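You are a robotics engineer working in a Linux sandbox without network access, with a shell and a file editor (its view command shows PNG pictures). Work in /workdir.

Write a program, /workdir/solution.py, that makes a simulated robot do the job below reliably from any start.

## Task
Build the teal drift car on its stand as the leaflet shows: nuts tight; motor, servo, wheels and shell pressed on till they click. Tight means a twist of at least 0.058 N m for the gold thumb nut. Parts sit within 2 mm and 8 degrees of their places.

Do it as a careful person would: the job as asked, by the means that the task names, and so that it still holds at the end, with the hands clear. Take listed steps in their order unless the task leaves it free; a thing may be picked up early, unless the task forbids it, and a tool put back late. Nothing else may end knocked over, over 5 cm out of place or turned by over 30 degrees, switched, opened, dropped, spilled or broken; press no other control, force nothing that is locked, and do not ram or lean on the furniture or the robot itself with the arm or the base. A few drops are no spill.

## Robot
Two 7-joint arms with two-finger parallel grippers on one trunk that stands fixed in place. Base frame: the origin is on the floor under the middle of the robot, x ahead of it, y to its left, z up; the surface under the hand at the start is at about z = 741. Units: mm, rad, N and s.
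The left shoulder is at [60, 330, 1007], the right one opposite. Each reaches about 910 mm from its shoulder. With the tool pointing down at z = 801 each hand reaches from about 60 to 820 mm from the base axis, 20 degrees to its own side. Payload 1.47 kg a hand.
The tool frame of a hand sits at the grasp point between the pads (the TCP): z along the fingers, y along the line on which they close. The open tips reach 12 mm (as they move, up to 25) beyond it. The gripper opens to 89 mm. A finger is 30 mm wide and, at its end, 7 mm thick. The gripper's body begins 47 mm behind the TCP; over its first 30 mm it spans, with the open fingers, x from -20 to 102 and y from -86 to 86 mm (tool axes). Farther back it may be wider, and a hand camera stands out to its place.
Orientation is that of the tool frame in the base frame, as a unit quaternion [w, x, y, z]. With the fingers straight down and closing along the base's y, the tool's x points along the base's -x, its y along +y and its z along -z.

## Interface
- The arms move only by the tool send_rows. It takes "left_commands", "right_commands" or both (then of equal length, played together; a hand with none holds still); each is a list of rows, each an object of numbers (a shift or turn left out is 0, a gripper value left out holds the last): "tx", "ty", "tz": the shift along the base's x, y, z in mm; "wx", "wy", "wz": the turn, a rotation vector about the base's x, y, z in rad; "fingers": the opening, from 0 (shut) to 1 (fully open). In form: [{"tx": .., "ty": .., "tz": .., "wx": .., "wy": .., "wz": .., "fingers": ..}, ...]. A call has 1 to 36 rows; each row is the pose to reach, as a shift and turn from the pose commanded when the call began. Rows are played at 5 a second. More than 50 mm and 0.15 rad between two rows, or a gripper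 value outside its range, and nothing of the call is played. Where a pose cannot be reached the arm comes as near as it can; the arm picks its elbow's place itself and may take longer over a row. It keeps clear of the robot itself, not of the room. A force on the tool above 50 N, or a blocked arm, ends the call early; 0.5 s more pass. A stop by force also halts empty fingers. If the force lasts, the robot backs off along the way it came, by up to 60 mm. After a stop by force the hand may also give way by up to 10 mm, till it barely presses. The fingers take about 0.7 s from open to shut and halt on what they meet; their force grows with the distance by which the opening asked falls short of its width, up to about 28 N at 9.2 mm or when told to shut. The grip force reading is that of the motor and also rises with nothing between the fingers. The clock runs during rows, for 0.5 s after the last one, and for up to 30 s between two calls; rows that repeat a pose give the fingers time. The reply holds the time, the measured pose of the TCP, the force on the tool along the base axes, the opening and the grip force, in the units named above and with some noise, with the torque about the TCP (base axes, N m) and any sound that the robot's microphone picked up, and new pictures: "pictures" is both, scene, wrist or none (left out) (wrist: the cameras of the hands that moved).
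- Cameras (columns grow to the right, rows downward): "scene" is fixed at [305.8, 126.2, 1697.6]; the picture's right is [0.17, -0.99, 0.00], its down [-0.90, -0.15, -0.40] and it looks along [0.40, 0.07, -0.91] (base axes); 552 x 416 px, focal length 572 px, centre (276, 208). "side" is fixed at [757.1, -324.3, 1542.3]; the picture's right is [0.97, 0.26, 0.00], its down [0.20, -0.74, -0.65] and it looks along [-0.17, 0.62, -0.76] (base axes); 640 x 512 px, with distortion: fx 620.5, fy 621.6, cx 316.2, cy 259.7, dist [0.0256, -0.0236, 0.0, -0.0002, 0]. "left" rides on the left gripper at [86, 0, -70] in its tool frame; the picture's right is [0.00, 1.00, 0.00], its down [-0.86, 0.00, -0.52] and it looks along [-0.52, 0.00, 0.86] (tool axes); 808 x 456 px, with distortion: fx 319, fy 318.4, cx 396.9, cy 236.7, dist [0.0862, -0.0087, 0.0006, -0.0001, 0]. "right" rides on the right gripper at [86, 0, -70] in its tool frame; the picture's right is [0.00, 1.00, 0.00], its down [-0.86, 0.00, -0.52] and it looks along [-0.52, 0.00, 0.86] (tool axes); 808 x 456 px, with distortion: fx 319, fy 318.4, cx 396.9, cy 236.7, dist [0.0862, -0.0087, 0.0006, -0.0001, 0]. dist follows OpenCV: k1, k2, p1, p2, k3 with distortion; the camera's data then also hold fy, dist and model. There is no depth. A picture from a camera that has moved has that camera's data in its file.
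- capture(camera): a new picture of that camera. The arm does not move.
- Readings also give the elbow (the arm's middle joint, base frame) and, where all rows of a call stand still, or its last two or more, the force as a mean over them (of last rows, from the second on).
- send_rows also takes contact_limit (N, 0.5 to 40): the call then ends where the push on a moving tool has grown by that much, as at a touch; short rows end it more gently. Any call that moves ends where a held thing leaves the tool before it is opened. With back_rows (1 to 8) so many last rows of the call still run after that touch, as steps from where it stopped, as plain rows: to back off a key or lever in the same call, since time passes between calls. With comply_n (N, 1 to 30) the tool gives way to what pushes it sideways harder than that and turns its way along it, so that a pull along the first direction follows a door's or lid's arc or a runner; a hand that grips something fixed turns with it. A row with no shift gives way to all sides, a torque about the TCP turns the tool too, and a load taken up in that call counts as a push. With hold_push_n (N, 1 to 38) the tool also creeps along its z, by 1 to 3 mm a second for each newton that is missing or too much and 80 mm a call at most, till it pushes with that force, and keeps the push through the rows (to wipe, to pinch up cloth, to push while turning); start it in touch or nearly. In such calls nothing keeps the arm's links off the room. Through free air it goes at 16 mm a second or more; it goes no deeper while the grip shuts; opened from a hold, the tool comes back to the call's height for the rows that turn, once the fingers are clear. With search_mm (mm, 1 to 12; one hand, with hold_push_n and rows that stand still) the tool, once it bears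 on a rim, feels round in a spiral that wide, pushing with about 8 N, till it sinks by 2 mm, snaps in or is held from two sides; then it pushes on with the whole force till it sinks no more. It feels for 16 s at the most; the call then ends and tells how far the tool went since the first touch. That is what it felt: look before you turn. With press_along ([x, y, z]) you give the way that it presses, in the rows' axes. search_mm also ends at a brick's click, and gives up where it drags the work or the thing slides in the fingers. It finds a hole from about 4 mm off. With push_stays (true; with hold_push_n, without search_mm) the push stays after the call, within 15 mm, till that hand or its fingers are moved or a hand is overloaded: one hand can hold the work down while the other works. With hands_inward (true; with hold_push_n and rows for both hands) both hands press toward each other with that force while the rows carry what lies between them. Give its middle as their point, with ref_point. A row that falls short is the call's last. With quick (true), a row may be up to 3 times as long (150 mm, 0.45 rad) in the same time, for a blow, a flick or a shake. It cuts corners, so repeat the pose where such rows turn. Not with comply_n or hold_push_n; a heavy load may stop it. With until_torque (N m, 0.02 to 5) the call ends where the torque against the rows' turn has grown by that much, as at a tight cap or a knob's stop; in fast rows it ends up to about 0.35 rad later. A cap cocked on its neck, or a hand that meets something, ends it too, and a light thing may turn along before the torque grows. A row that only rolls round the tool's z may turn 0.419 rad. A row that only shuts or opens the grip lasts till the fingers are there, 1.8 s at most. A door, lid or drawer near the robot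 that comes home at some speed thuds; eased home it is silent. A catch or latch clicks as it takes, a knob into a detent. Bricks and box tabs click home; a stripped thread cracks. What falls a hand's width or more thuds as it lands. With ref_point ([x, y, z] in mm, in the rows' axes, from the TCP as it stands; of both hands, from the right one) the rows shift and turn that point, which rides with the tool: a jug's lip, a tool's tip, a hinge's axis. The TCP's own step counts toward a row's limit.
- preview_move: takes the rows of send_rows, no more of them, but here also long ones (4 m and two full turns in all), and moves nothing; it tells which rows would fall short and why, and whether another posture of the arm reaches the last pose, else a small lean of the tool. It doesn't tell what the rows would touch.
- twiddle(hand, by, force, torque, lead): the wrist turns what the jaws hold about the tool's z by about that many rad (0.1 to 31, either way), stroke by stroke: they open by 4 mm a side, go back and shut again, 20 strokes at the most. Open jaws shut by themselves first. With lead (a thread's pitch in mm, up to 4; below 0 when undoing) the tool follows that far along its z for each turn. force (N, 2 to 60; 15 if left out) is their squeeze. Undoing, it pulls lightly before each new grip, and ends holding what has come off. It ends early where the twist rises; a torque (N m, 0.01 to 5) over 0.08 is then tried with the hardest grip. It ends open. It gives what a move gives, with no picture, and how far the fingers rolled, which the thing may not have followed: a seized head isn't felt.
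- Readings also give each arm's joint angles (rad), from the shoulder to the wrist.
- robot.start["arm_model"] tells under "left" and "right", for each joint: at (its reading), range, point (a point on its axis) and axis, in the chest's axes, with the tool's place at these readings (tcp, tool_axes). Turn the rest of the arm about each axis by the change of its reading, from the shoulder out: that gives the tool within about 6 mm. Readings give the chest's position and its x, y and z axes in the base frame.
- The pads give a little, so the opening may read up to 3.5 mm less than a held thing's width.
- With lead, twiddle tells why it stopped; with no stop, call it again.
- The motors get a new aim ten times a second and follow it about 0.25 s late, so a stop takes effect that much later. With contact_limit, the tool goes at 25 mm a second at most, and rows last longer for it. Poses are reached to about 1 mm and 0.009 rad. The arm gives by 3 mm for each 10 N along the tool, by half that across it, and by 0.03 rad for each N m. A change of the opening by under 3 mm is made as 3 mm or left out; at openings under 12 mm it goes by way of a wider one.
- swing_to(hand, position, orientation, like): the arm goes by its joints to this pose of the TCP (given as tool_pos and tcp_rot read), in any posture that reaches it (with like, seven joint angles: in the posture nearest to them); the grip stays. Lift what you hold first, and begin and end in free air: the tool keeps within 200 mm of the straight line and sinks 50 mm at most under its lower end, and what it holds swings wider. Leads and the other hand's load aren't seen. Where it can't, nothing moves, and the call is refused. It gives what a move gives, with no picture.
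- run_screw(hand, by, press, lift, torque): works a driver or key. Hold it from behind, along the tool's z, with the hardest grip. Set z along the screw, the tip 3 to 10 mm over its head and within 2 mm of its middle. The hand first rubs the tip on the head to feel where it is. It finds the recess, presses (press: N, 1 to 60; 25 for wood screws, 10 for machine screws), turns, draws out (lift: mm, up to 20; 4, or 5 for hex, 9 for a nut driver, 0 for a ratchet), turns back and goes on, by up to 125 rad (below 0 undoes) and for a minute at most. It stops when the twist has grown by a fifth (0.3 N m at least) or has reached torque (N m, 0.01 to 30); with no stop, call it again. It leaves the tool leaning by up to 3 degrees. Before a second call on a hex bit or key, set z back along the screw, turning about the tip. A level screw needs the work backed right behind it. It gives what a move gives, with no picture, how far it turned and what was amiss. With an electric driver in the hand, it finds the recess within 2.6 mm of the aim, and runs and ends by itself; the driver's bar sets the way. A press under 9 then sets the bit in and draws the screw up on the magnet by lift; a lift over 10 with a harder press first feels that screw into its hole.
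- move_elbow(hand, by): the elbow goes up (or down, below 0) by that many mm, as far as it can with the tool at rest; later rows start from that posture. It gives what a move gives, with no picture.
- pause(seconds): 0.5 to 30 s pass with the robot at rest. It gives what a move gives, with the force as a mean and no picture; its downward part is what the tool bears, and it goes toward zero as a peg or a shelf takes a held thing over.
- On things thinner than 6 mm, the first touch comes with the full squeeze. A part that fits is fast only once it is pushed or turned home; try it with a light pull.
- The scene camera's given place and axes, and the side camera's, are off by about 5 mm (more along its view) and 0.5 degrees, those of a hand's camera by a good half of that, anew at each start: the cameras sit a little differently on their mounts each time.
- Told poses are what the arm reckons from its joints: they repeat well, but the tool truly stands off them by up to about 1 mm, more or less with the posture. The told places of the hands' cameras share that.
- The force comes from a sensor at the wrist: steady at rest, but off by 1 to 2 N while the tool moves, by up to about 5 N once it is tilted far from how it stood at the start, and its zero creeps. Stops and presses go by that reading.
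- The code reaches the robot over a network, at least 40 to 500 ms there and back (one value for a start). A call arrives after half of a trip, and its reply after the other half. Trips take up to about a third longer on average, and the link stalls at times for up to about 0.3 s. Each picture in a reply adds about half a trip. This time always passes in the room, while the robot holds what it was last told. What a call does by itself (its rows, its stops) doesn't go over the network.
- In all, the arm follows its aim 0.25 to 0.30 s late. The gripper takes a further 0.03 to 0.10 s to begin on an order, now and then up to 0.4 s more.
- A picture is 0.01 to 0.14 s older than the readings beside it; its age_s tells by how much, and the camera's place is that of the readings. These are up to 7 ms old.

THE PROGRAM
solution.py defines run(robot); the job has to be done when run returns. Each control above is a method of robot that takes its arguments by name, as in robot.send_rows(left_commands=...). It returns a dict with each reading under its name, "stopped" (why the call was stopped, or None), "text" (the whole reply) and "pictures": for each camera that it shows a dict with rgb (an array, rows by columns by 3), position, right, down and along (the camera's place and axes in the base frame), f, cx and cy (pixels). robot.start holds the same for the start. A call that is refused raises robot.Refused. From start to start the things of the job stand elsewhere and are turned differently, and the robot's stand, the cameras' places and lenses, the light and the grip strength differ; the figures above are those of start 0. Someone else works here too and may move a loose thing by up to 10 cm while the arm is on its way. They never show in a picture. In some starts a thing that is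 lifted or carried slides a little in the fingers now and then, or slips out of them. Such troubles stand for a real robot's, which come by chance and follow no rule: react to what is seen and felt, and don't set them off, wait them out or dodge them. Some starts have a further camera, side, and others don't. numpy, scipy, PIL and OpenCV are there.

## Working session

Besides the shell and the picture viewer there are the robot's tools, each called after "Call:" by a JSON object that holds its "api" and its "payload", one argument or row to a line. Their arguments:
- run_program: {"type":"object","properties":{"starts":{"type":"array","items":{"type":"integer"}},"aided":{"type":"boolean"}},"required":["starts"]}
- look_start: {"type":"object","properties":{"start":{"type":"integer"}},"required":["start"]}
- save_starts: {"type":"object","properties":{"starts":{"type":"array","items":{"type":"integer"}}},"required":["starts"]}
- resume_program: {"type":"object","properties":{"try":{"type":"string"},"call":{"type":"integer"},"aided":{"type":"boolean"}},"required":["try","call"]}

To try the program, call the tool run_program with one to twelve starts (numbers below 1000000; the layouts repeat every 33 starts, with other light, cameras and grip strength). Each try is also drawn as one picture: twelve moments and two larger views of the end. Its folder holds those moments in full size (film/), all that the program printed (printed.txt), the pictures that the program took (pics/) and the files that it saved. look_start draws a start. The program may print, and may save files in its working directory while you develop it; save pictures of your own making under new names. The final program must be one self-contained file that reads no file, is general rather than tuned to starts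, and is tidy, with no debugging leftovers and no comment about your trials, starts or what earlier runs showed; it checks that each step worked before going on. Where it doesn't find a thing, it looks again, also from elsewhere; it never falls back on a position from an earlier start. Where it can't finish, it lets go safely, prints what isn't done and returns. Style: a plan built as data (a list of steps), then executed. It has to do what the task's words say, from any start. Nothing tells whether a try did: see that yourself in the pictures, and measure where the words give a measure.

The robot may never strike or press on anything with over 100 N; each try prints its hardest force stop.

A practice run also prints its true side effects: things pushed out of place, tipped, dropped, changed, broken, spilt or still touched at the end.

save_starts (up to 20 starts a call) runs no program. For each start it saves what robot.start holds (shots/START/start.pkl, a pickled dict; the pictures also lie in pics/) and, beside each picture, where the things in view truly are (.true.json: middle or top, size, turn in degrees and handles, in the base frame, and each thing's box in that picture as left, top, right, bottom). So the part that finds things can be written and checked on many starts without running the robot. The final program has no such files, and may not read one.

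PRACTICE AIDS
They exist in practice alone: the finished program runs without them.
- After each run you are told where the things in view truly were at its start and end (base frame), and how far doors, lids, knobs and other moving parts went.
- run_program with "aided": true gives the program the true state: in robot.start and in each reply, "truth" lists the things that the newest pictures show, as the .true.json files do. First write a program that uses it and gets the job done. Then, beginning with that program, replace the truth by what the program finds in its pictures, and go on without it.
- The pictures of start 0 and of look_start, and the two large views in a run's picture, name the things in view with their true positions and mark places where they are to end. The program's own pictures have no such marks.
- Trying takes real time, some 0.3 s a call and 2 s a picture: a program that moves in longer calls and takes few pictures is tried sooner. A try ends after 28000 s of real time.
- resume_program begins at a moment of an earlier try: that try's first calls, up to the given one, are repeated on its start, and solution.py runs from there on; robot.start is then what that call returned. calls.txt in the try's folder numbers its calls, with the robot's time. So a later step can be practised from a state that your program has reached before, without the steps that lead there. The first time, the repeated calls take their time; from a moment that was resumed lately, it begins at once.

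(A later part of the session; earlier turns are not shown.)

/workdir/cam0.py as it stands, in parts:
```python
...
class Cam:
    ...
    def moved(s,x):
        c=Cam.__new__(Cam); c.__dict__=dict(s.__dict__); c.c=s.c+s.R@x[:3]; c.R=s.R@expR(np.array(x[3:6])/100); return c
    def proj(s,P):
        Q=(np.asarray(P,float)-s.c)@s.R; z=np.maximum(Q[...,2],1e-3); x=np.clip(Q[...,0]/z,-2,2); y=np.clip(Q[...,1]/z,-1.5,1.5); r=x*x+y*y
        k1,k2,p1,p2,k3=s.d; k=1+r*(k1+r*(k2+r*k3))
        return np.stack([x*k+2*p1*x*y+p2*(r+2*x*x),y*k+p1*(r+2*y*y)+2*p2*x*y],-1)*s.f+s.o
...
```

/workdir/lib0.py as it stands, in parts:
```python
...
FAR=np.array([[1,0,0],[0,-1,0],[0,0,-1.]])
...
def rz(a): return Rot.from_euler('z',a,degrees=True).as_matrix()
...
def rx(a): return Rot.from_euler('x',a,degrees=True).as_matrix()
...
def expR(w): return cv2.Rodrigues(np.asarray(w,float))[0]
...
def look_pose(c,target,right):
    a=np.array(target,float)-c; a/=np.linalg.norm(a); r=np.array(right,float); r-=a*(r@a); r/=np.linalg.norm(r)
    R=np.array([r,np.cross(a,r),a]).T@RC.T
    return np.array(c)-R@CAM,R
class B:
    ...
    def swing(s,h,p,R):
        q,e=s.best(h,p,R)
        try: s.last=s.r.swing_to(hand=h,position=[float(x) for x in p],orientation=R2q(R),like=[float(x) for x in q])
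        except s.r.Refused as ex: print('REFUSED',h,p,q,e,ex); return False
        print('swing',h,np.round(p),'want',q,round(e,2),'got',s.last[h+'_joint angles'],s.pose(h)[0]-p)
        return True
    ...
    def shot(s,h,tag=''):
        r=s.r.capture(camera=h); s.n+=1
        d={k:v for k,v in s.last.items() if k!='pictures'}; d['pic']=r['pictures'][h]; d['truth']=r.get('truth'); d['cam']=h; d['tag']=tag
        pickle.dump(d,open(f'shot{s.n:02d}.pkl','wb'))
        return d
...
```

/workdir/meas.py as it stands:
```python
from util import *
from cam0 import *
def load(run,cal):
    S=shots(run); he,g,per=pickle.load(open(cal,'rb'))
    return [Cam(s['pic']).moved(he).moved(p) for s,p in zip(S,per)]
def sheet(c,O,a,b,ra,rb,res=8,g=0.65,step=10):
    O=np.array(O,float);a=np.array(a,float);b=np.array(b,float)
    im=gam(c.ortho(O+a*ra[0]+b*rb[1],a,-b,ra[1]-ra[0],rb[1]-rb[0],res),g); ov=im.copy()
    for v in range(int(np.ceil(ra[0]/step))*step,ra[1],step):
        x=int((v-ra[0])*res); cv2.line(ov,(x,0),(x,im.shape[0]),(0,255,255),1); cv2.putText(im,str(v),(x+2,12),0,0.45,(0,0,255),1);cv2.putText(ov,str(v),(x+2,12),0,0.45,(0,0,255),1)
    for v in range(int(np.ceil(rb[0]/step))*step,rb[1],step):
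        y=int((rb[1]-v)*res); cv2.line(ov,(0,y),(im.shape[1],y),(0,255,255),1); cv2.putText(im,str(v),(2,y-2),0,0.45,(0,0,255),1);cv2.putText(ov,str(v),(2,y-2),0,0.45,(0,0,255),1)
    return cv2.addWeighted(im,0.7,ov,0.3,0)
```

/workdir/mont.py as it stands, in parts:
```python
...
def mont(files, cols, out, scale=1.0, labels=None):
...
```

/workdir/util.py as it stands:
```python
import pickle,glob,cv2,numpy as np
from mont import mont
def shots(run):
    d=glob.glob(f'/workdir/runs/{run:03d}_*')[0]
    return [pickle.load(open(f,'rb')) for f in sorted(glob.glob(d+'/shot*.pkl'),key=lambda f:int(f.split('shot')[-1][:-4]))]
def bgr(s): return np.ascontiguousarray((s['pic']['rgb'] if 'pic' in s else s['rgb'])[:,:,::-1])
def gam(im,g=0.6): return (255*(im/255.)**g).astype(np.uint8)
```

View /workdir/v/m.png

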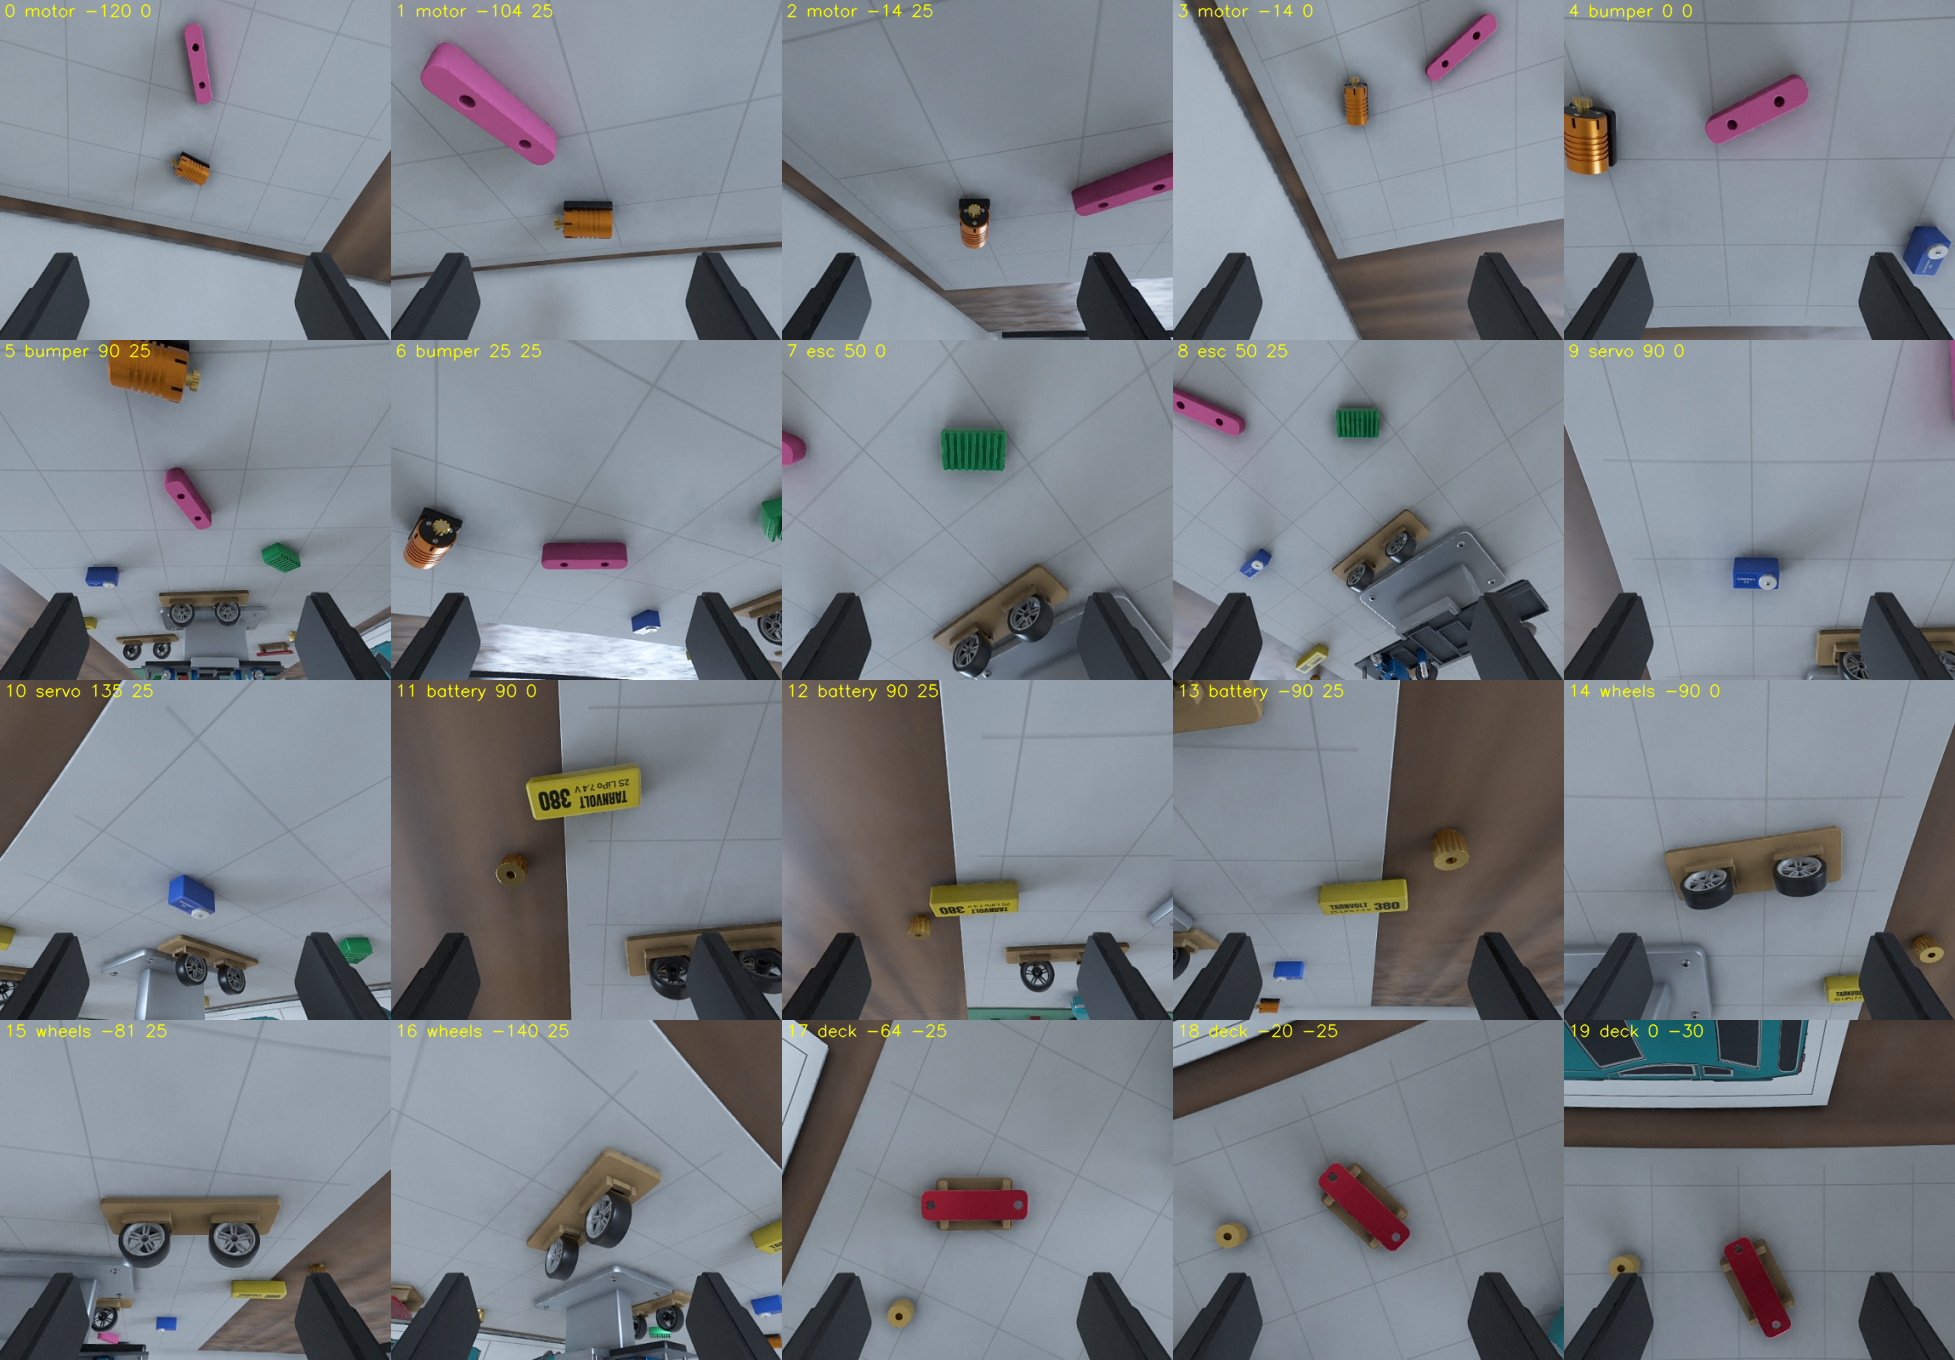

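```bash
cd /workdir
cat > exp.py <<'E'
def run(robot):
    b=B(robot)
    b.swing('right',[420,-330,1000],FAR)
    b.swing('left',[550,200,950],FAR)
    b.shot('scene','both'); b.shot('side','both')
    p,R=look_pose(np.array([400,-350,1150.]),[350,260,1130],[1,0,0])
    b.swing('right',p,R); b.shot('right','left arm')
    p,R=look_pose(np.array([800,-100,1130.]),[450,230,1130],[1,1,0])
    b.swing('right',p,R); b.shot('right','left arm')
    b.swing('right',[400,-400,1000],FAR)
    b.swing('left',[600,150,1000],rx(-50)@FAR); b.shot('scene','tilt'); b.shot('side','tilt')
    b.swing('left',[600,100,900],rz(-90)@FAR); b.shot('scene','low'); b.shot('side','low')
E
cat lib0.py exp.py > solution.py
python3 - <<'E'
from meas import *
he,g,per=pickle.load(open('cal5.pkl','rb'))
S=shots(6); C=[Cam(s['pic']).moved(he) for s in S]; C5=load(5,'cal5.pkl')
O=[655.5,125,740]
ims=[sheet(C[0],O,[1,0,0],[0,1,0],(-200,200),(280,420),2.3,1,20),sheet(C[3],O,[1,0,0],[0,1,0],(-200,200),(280,420),2.3,1,20),sheet(C[19],O,[0,1,0],[1,0,0],(-300,100),(130,270),2.3,1,20),sheet(C[17],O,[0,1,0],[1,0,0],(-400,0),(130,270),2.3,1,20)]
mont(ims,2,'v/m.png')
E
```

```text
(no output)
```

Call:
{"api": "run_program", "payload": {
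  "starts": [27],
  "aided": true
}}

```text
start 27: the program ran to its end; ended at 18 s after 15 calls; force stops 0; side effects: none; picture: runs/007_start27/film.png
truly, at the start (base frame, mm): green speed controller middle [777.0, 348.0, 747.0], turned 107.0 degrees; yellow battery middle [687.0, 271.0, 747.0], turned -21.0 degrees; pink foam bumper middle [738.0, 184.0, 747.0], turned -18.0 degrees; red top deck middle [759.0, 24.0, 754.0], turned -86.0 degrees; orange kit motor middle [444.0, 184.0, 748.0], turned -139.0 degrees; blue steering servo middle [798.0, 276.0, 749.0], turned 133.0 degrees; gold thumb nut middle [515.0, 147.0, 748.0], turned -10.0 degrees; gold thumb nut middle [672.0, 213.0, 748.0], turned -63.0 degrees; white-spoked kit wheel middle [550.0, 215.0, 758.0], turned -13.0 degrees; white-spoked kit wheel middle [593.0, 205.0, 758.0], turned -13.0 degrees; white-spoked kit wheel middle [603.0, 17.0, 758.0], turned 149.0 degrees; white-spoked kit wheel middle [641.0, -6.0, 758.0], turned 149.0 degrees; teal body shell middle [684.0, -113.0, 764.0], turned -67.0 degrees; wheel rack middle [570.0, 210.0, 746.0], turned -103.0 degrees; green start lamp middle [540.0, -340.0, 755.0], turned -81.0 degrees; red start lamp middle [608.0, -310.0, 755.0], turned -84.0 degrees
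truly, at the end (base frame, mm): green speed controller middle [777.0, 348.0, 747.0], turned 107.0 degrees; yellow battery middle [687.0, 271.0, 747.0], turned -21.0 degrees; pink foam bumper middle [738.0, 184.0, 747.0], turned -18.0 degrees; red top deck middle [759.0, 24.0, 754.0], turned -86.0 degrees; orange kit motor middle [444.0, 184.0, 748.0], turned -139.0 degrees; blue steering servo middle [798.0, 276.0, 749.0], turned 133.0 degrees; gold thumb nut middle [515.0, 147.0, 748.0], turned -10.0 degrees; gold thumb nut middle [672.0, 213.0, 748.0], turned -63.0 degrees; white-spoked kit wheel middle [550.0, 215.0, 758.0], turned -13.0 degrees; white-spoked kit wheel middle [593.0, 205.0, 758.0], turned -13.0 degrees; white-spoked kit wheel middle [603.0, 17.0, 758.0], turned 149.0 degrees; white-spoked kit wheel middle [641.0, -6.0, 758.0], turned 149.0 degrees; teal body shell middle [684.0, -113.0, 764.0], turned -67.0 degrees; kit chassis middle [655.0, 125.0, 810.0], turned -90.0 degrees; wheel rack middle [622.0, 6.0, 746.0], turned -121.0 degrees; wheel rack middle [570.0, 210.0, 746.0], turned -103.0 degrees
swing right [ 420 -330 1000] want [-0.   -0.39 -0.    2.33 -0.    1.2   0.  ] 0.0 got [0.005, -0.391, -0.007, 2.33, 0.0, 1.204, -0.003] [ 0.1 -0.1 -0.1]
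swing left [550 200 950] want [ 0.26  0.14 -0.    1.92 -0.    1.08  0.26] 0.0 got [0.204, 0.136, 0.059, 1.927, -0.01, 1.077, 0.267] [-0.1 -0.1  0. ]
REFUSED right [ 391.48 -247.24 1109.21] [-0.5   0.16 -0.    2.42  1.39  2.3  -2.49] 6.196486044907294e-13 it found no way there; nothing moved
REFUSED right [ 724.05  -28.39 1092.6 ] [ 0.27  1.51 -0.71  0.43  2.92  2.27 -1.29] 131.2526445523984 it found no way there; nothing moved
swing right [ 400 -400 1000] want [-0.2  -0.44  0.    2.37 -0.    1.21 -0.2 ] 0.0 got [-0.19, -0.436, -0.01, 2.367, -0.003, 1.213, -0.195] [0.3 1.2 0.1]
swing left [ 600  150 1000] want [ 0.02  0.28  0.    1.79  0.94  1.25 -0.38] 0.0 got [0.007, 0.276, 0.016, 1.789, 0.935, 1.241, -0.379] [-0.1 -0.1 -0.1]
swing left [600 100 900] want [ 0.4   0.45 -0.    1.64 -0.    1.06 -1.17] 0.0 got [0.375, 0.454, 0.031, 1.628, -0.012, 1.061, -1.162] [ 0.4 -0.6  0.2]
```

View /workdir/v/m.png

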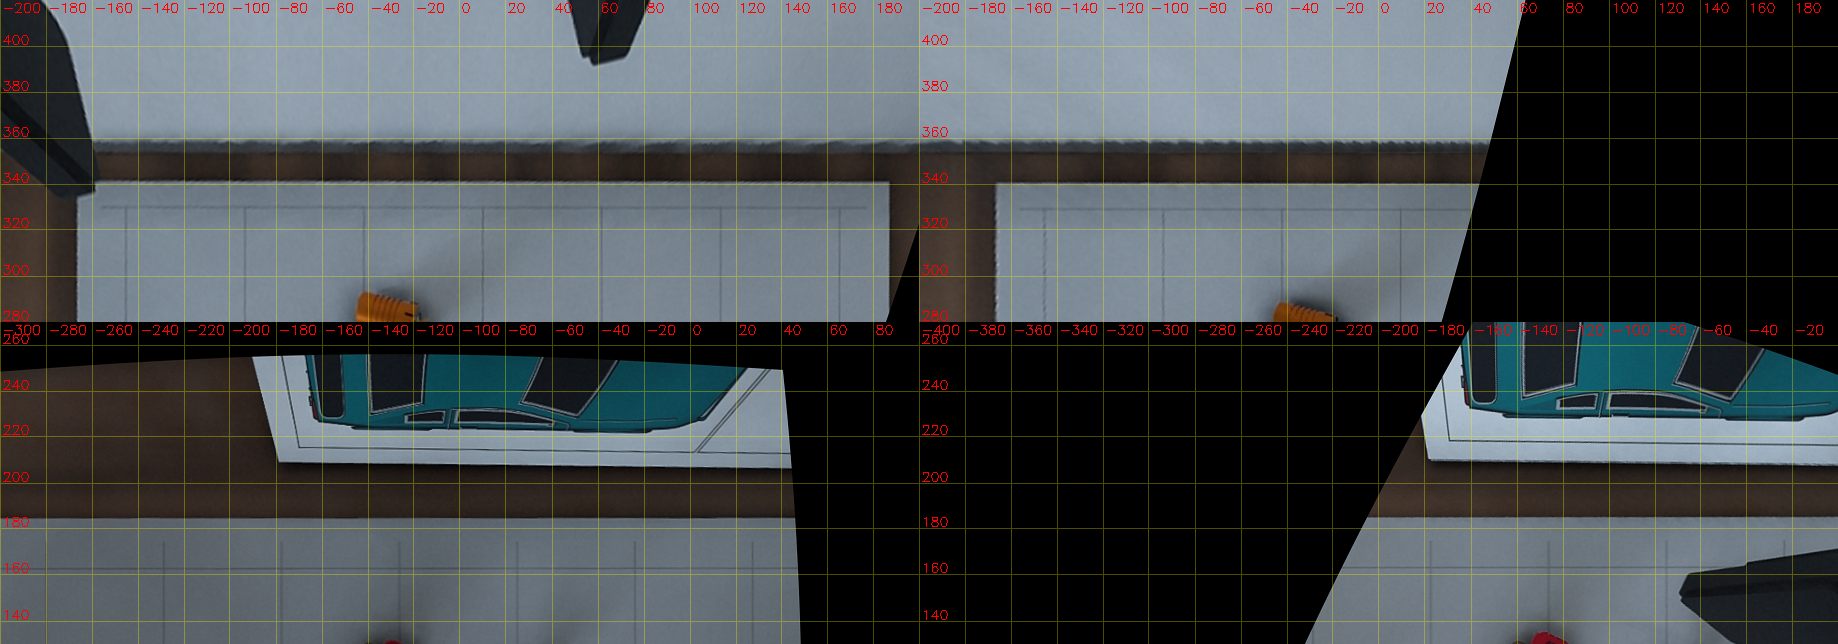

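```bash
cd /workdir
cat > armfit.py <<'E'
from meas import *
AX={'left':-1,'right':1}
def frames(h,q):
    s=AX[h]; A=np.array([[0,0,s],[0,1,0],[0,0,s],[0,1,0],[0,0,s],[0,1,0],[0,0,s]],float)
    P=np.array([[0,0,0],[0,0,0],[0,0,293],[52.5,0,293],[-25,0,635.5],[-25,0,635.5],[-101,0,732.5]],float)
    R=np.eye(3);t=np.array([60,-330*s,1007.]);F=[]
    for a,p,v in zip(A,P,q):
        o=R@p+t; R=R@expR(a*v); t=o-R@p; F.append((R,t))
    return F
# link, a, b, radius  (zero pose, left arm)
CAPS=[(1,(0,0,0),(0,60,0),60),(1,(0,70,20),(0,0,190),50),(2,(0,0,190),(52,0,293),50),(2,(52,-60,293),(52,60,293),48),(3,(52,0,293),(-25,0,430),48),(4,(-25,0,430),(-25,75,570),38),(4,(-25,75,570),(-25,70,635),38),(5,(-25,0,635),(-101,0,635),45),(5,(-101,0,610),(-101,0,730),42)]
def draw(c,h,q,im,sc,caps=CAPS):
    F=frames(h,q)
    for k,a,b,r in caps:
        m=np.array([1,-AX[h],1]); R,t=F[k]
        pts=[]
        for P in (R@(a*m)+t,R@(b*m)+t):
            d=P-c.c; d/=np.linalg.norm(d); u=np.cross(d,[.3,.1,1]);u/=np.linalg.norm(u);v=np.cross(d,u); an=np.linspace(0,6.28,24)[:,None]
            pts.append(c.proj(P+r*(u*np.cos(an)+v*np.sin(an))))
        cv2.polylines(im,[cv2.convexHull((np.vstack(pts)*sc).astype(np.int32))],True,[(0,0,255),(0,160,0),(255,0,0),(0,200,255),(255,0,255)][k-1],1,cv2.LINE_AA)
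if __name__=='__main__':
    S=shots(7); ims=[]
    for i in (0,1,4,5,6,7):
        s=S[i]; c=Cam(s['pic']); im=cv2.resize(bgr(s),None,fx=1.1,fy=1.1)
        for h in AX: draw(c,h,s[h+'_joint angles'],im,1.1)
        ims.append(im[:520,:640])
    mont(ims,3,'v/m.png')
E
python3 armfit.py
```

```text
(no output)
```

View /workdir/v/m.png

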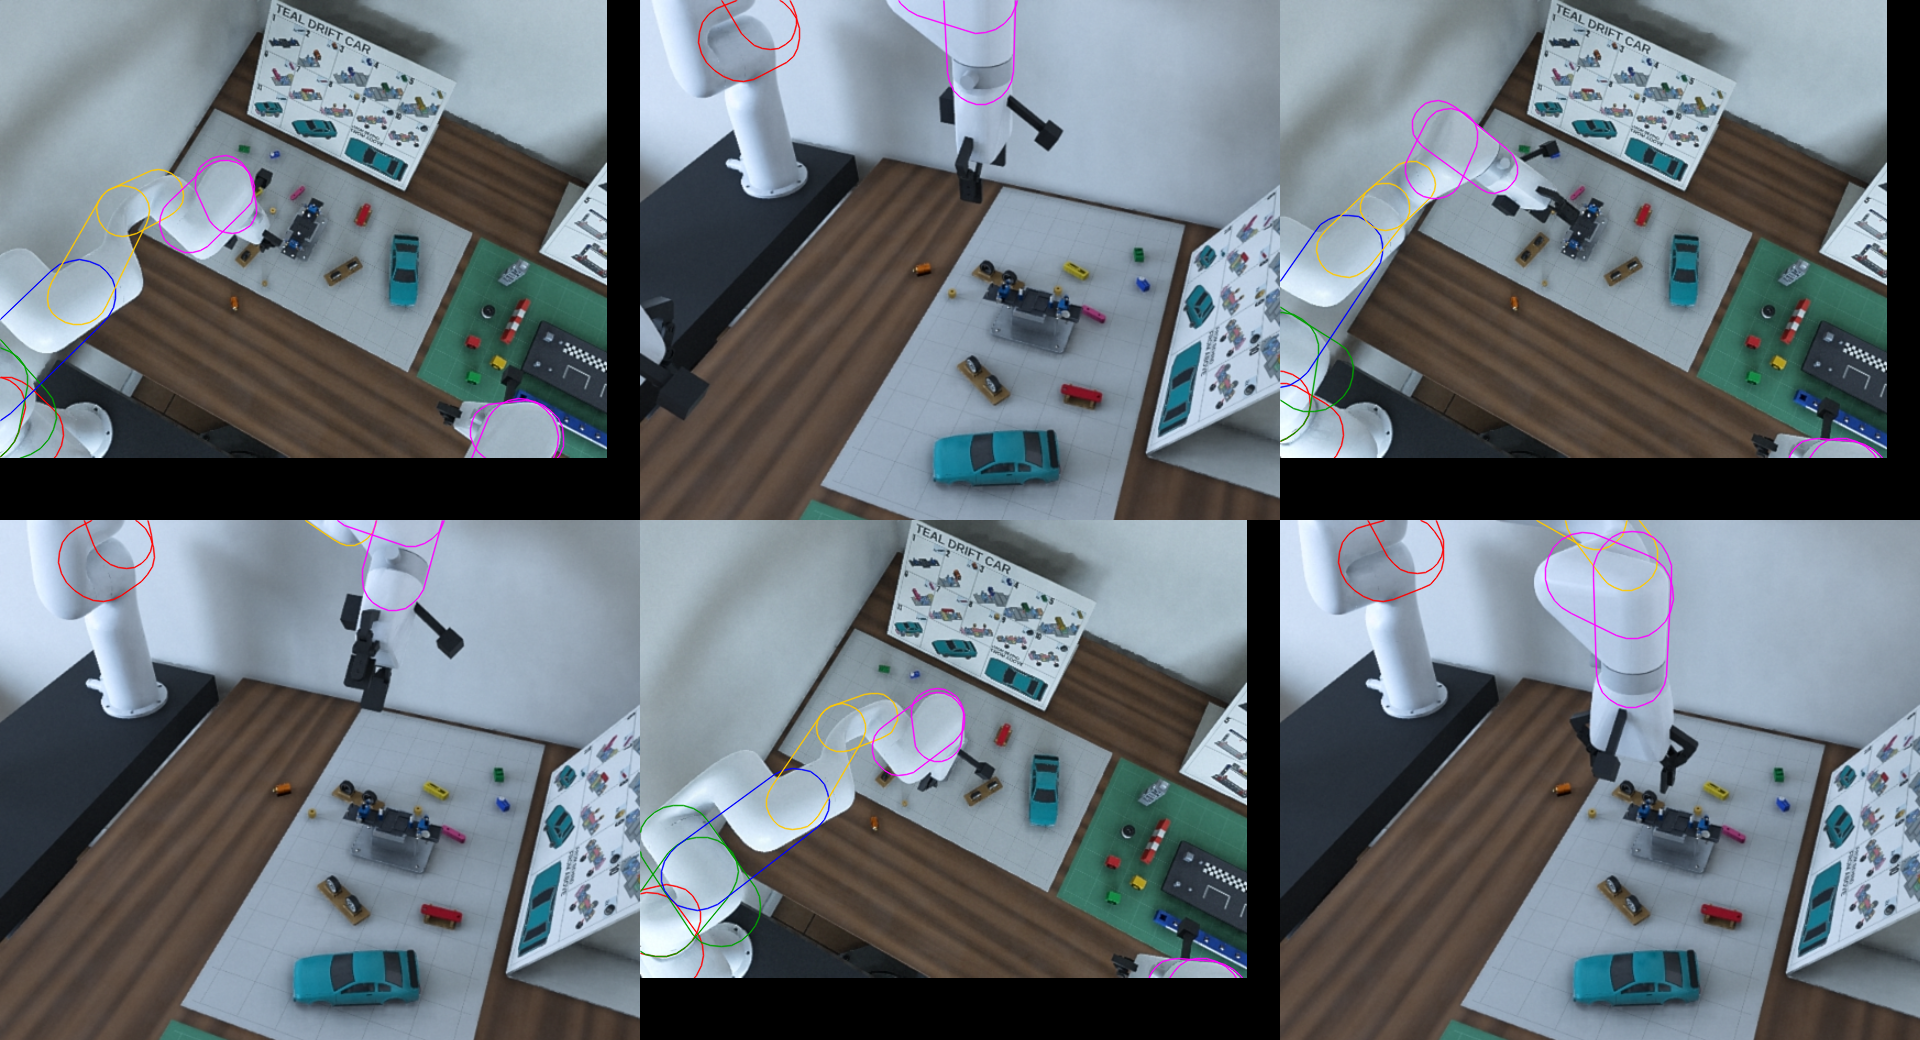

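```bash
cd /workdir
python3 - <<'E'
from armfit import *
import armfit
CAPS=[(1,(0,0,0),(0,75,0),55),(1,(0,80,20),(0,80,110),50),(1,(0,80,110),(0,0,190),50),(2,(0,0,190),(52,0,293),52),(3,(52,0,293),(52,75,293),50),(3,(52,75,293),(0,75,370),48),(3,(0,75,370),(-25,0,400),48),(4,(-25,0,400),(-25,0,480),45),(4,(-25,0,480),(-25,68,570),32),(4,(-25,62,570),(-25,62,645),36),(5,(-25,0,635),(-101,0,635),50),(5,(-101,0,610),(-101,0,730),42)]
for q in ([-0.086,0.382,-0.031,1.812,0.012,0.932,-1.328],[0.07,0.527,-0.283,1.646,0.627,1.164,1.063],[-0.272,0.646,0.607,1.525,-0.408,1.089,1.279],[0.054, 0.606, -0.264, 1.674, 0.668, 1.073, 1.002],[-0.218, 0.681, 0.501, 1.461, -0.297, 1.11, 1.185],[0.084, 0.274, -0.23, 1.983, 0.04, 0.888, -0.466]):
    F=frames('left',q); print([int(max((F[k][0]@a+F[k][1])[1],(F[k][0]@b+F[k][1])[1])+r) for k,a,b,r in CAPS])
S=shots(7); ims=[]
for i in (0,4,6):
    s=S[i]; c=Cam(s['pic']); im=cv2.resize(bgr(s),None,fx=1.5,fy=1.5)
    for h in AX: draw(c,h,s[h+'_joint angles'],im,1.5,CAPS)
    ims.append(im[120:,:450])
st=pickle.load(open('shots/11/start.pkl','rb')); c=Cam(st['pictures']['scene']); im=cv2.resize(bgr(st['pictures']['scene']),None,fx=1.5,fy=1.5)
for h in AX: draw(c,h,st[h+'_joint angles'],im,1.5,CAPS)
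ims.append(im[120:,378:])
mont(ims,4,'v/m.png')
he,g,per=pickle.load(open('cal5.pkl','rb'))
S=shots(6); C=[Cam(s['pic']).moved(he) for s in S]
def ax(y): y=np.radians(y); return np.array([np.cos(y),np.sin(y),0]),np.array([-np.sin(y),np.cos(y),0])
Z=np.array([0,0,1.]); ims=[]
a,b=ax(-14); O=np.array([627,402,742.])
ims+=[sheet(C[3],O+8.5*Z,a,b,(-20,20),(-14,14),11,.6,5),sheet(C[1],O,a,Z,(-20,20),(-7,21),11,.6,5),sheet(C[2],O+a*10,b,Z,(-20,20),(-7,21),11,.6,5)]
a,b=ax(-1); O=np.array([564,247,742.]); ims+=[sheet(C[9],O+13*Z,a,b,(-20,20),(-14,14),11,.6,5)]
mont(ims,4,'v/m2.png'); A=cv2.imread('v/m2.png')
ims=[]
a,b=ax(-171); O=np.array([568.5,32.3,742.])
ims+=[sheet(C[15],O+4.5*b,a,Z,(-50,50),(-8,34),8.8,.6,5),sheet(C[14],O+3*Z,a,b,(-50,50),(-21,21),8.8,.6,5)]
a,b=ax(26); O=np.array([761,-12,742.])
ims+=[sheet(C[17],O+13*Z,a,b,(-50,50),(-21,21),8.8,.6,5)]
a,b=ax(-65); O=np.array([636,335,742.]); ims+=[sheet(C[4],O+10*Z,a,b,(-50,50),(-21,21),8.8,.6,5)]
mont(ims,2,'v/m2.png'); Bm=cv2.imread('v/m2.png')
cv2.imwrite('v/m2.png',np.vstack([A[:,:1758],Bm[:,:1758]]))
E
```

```text
[459, 463, 463, 397, 469, 478, 478, 413, 476, 482, 443, 435]
[459, 459, 455, 383, 454, 468, 468, 416, 477, 493, 488, 491]
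[457, 474, 474, 412, 476, 474, 455, 377, 364, 362, 296, 257]
[459, 459, 456, 384, 455, 470, 470, 417, 477, 492, 493, 496]
[458, 473, 473, 407, 473, 471, 456, 378, 378, 376, 311, 280]
[459, 459, 457, 383, 455, 466, 466, 406, 473, 482, 446, 441]
```

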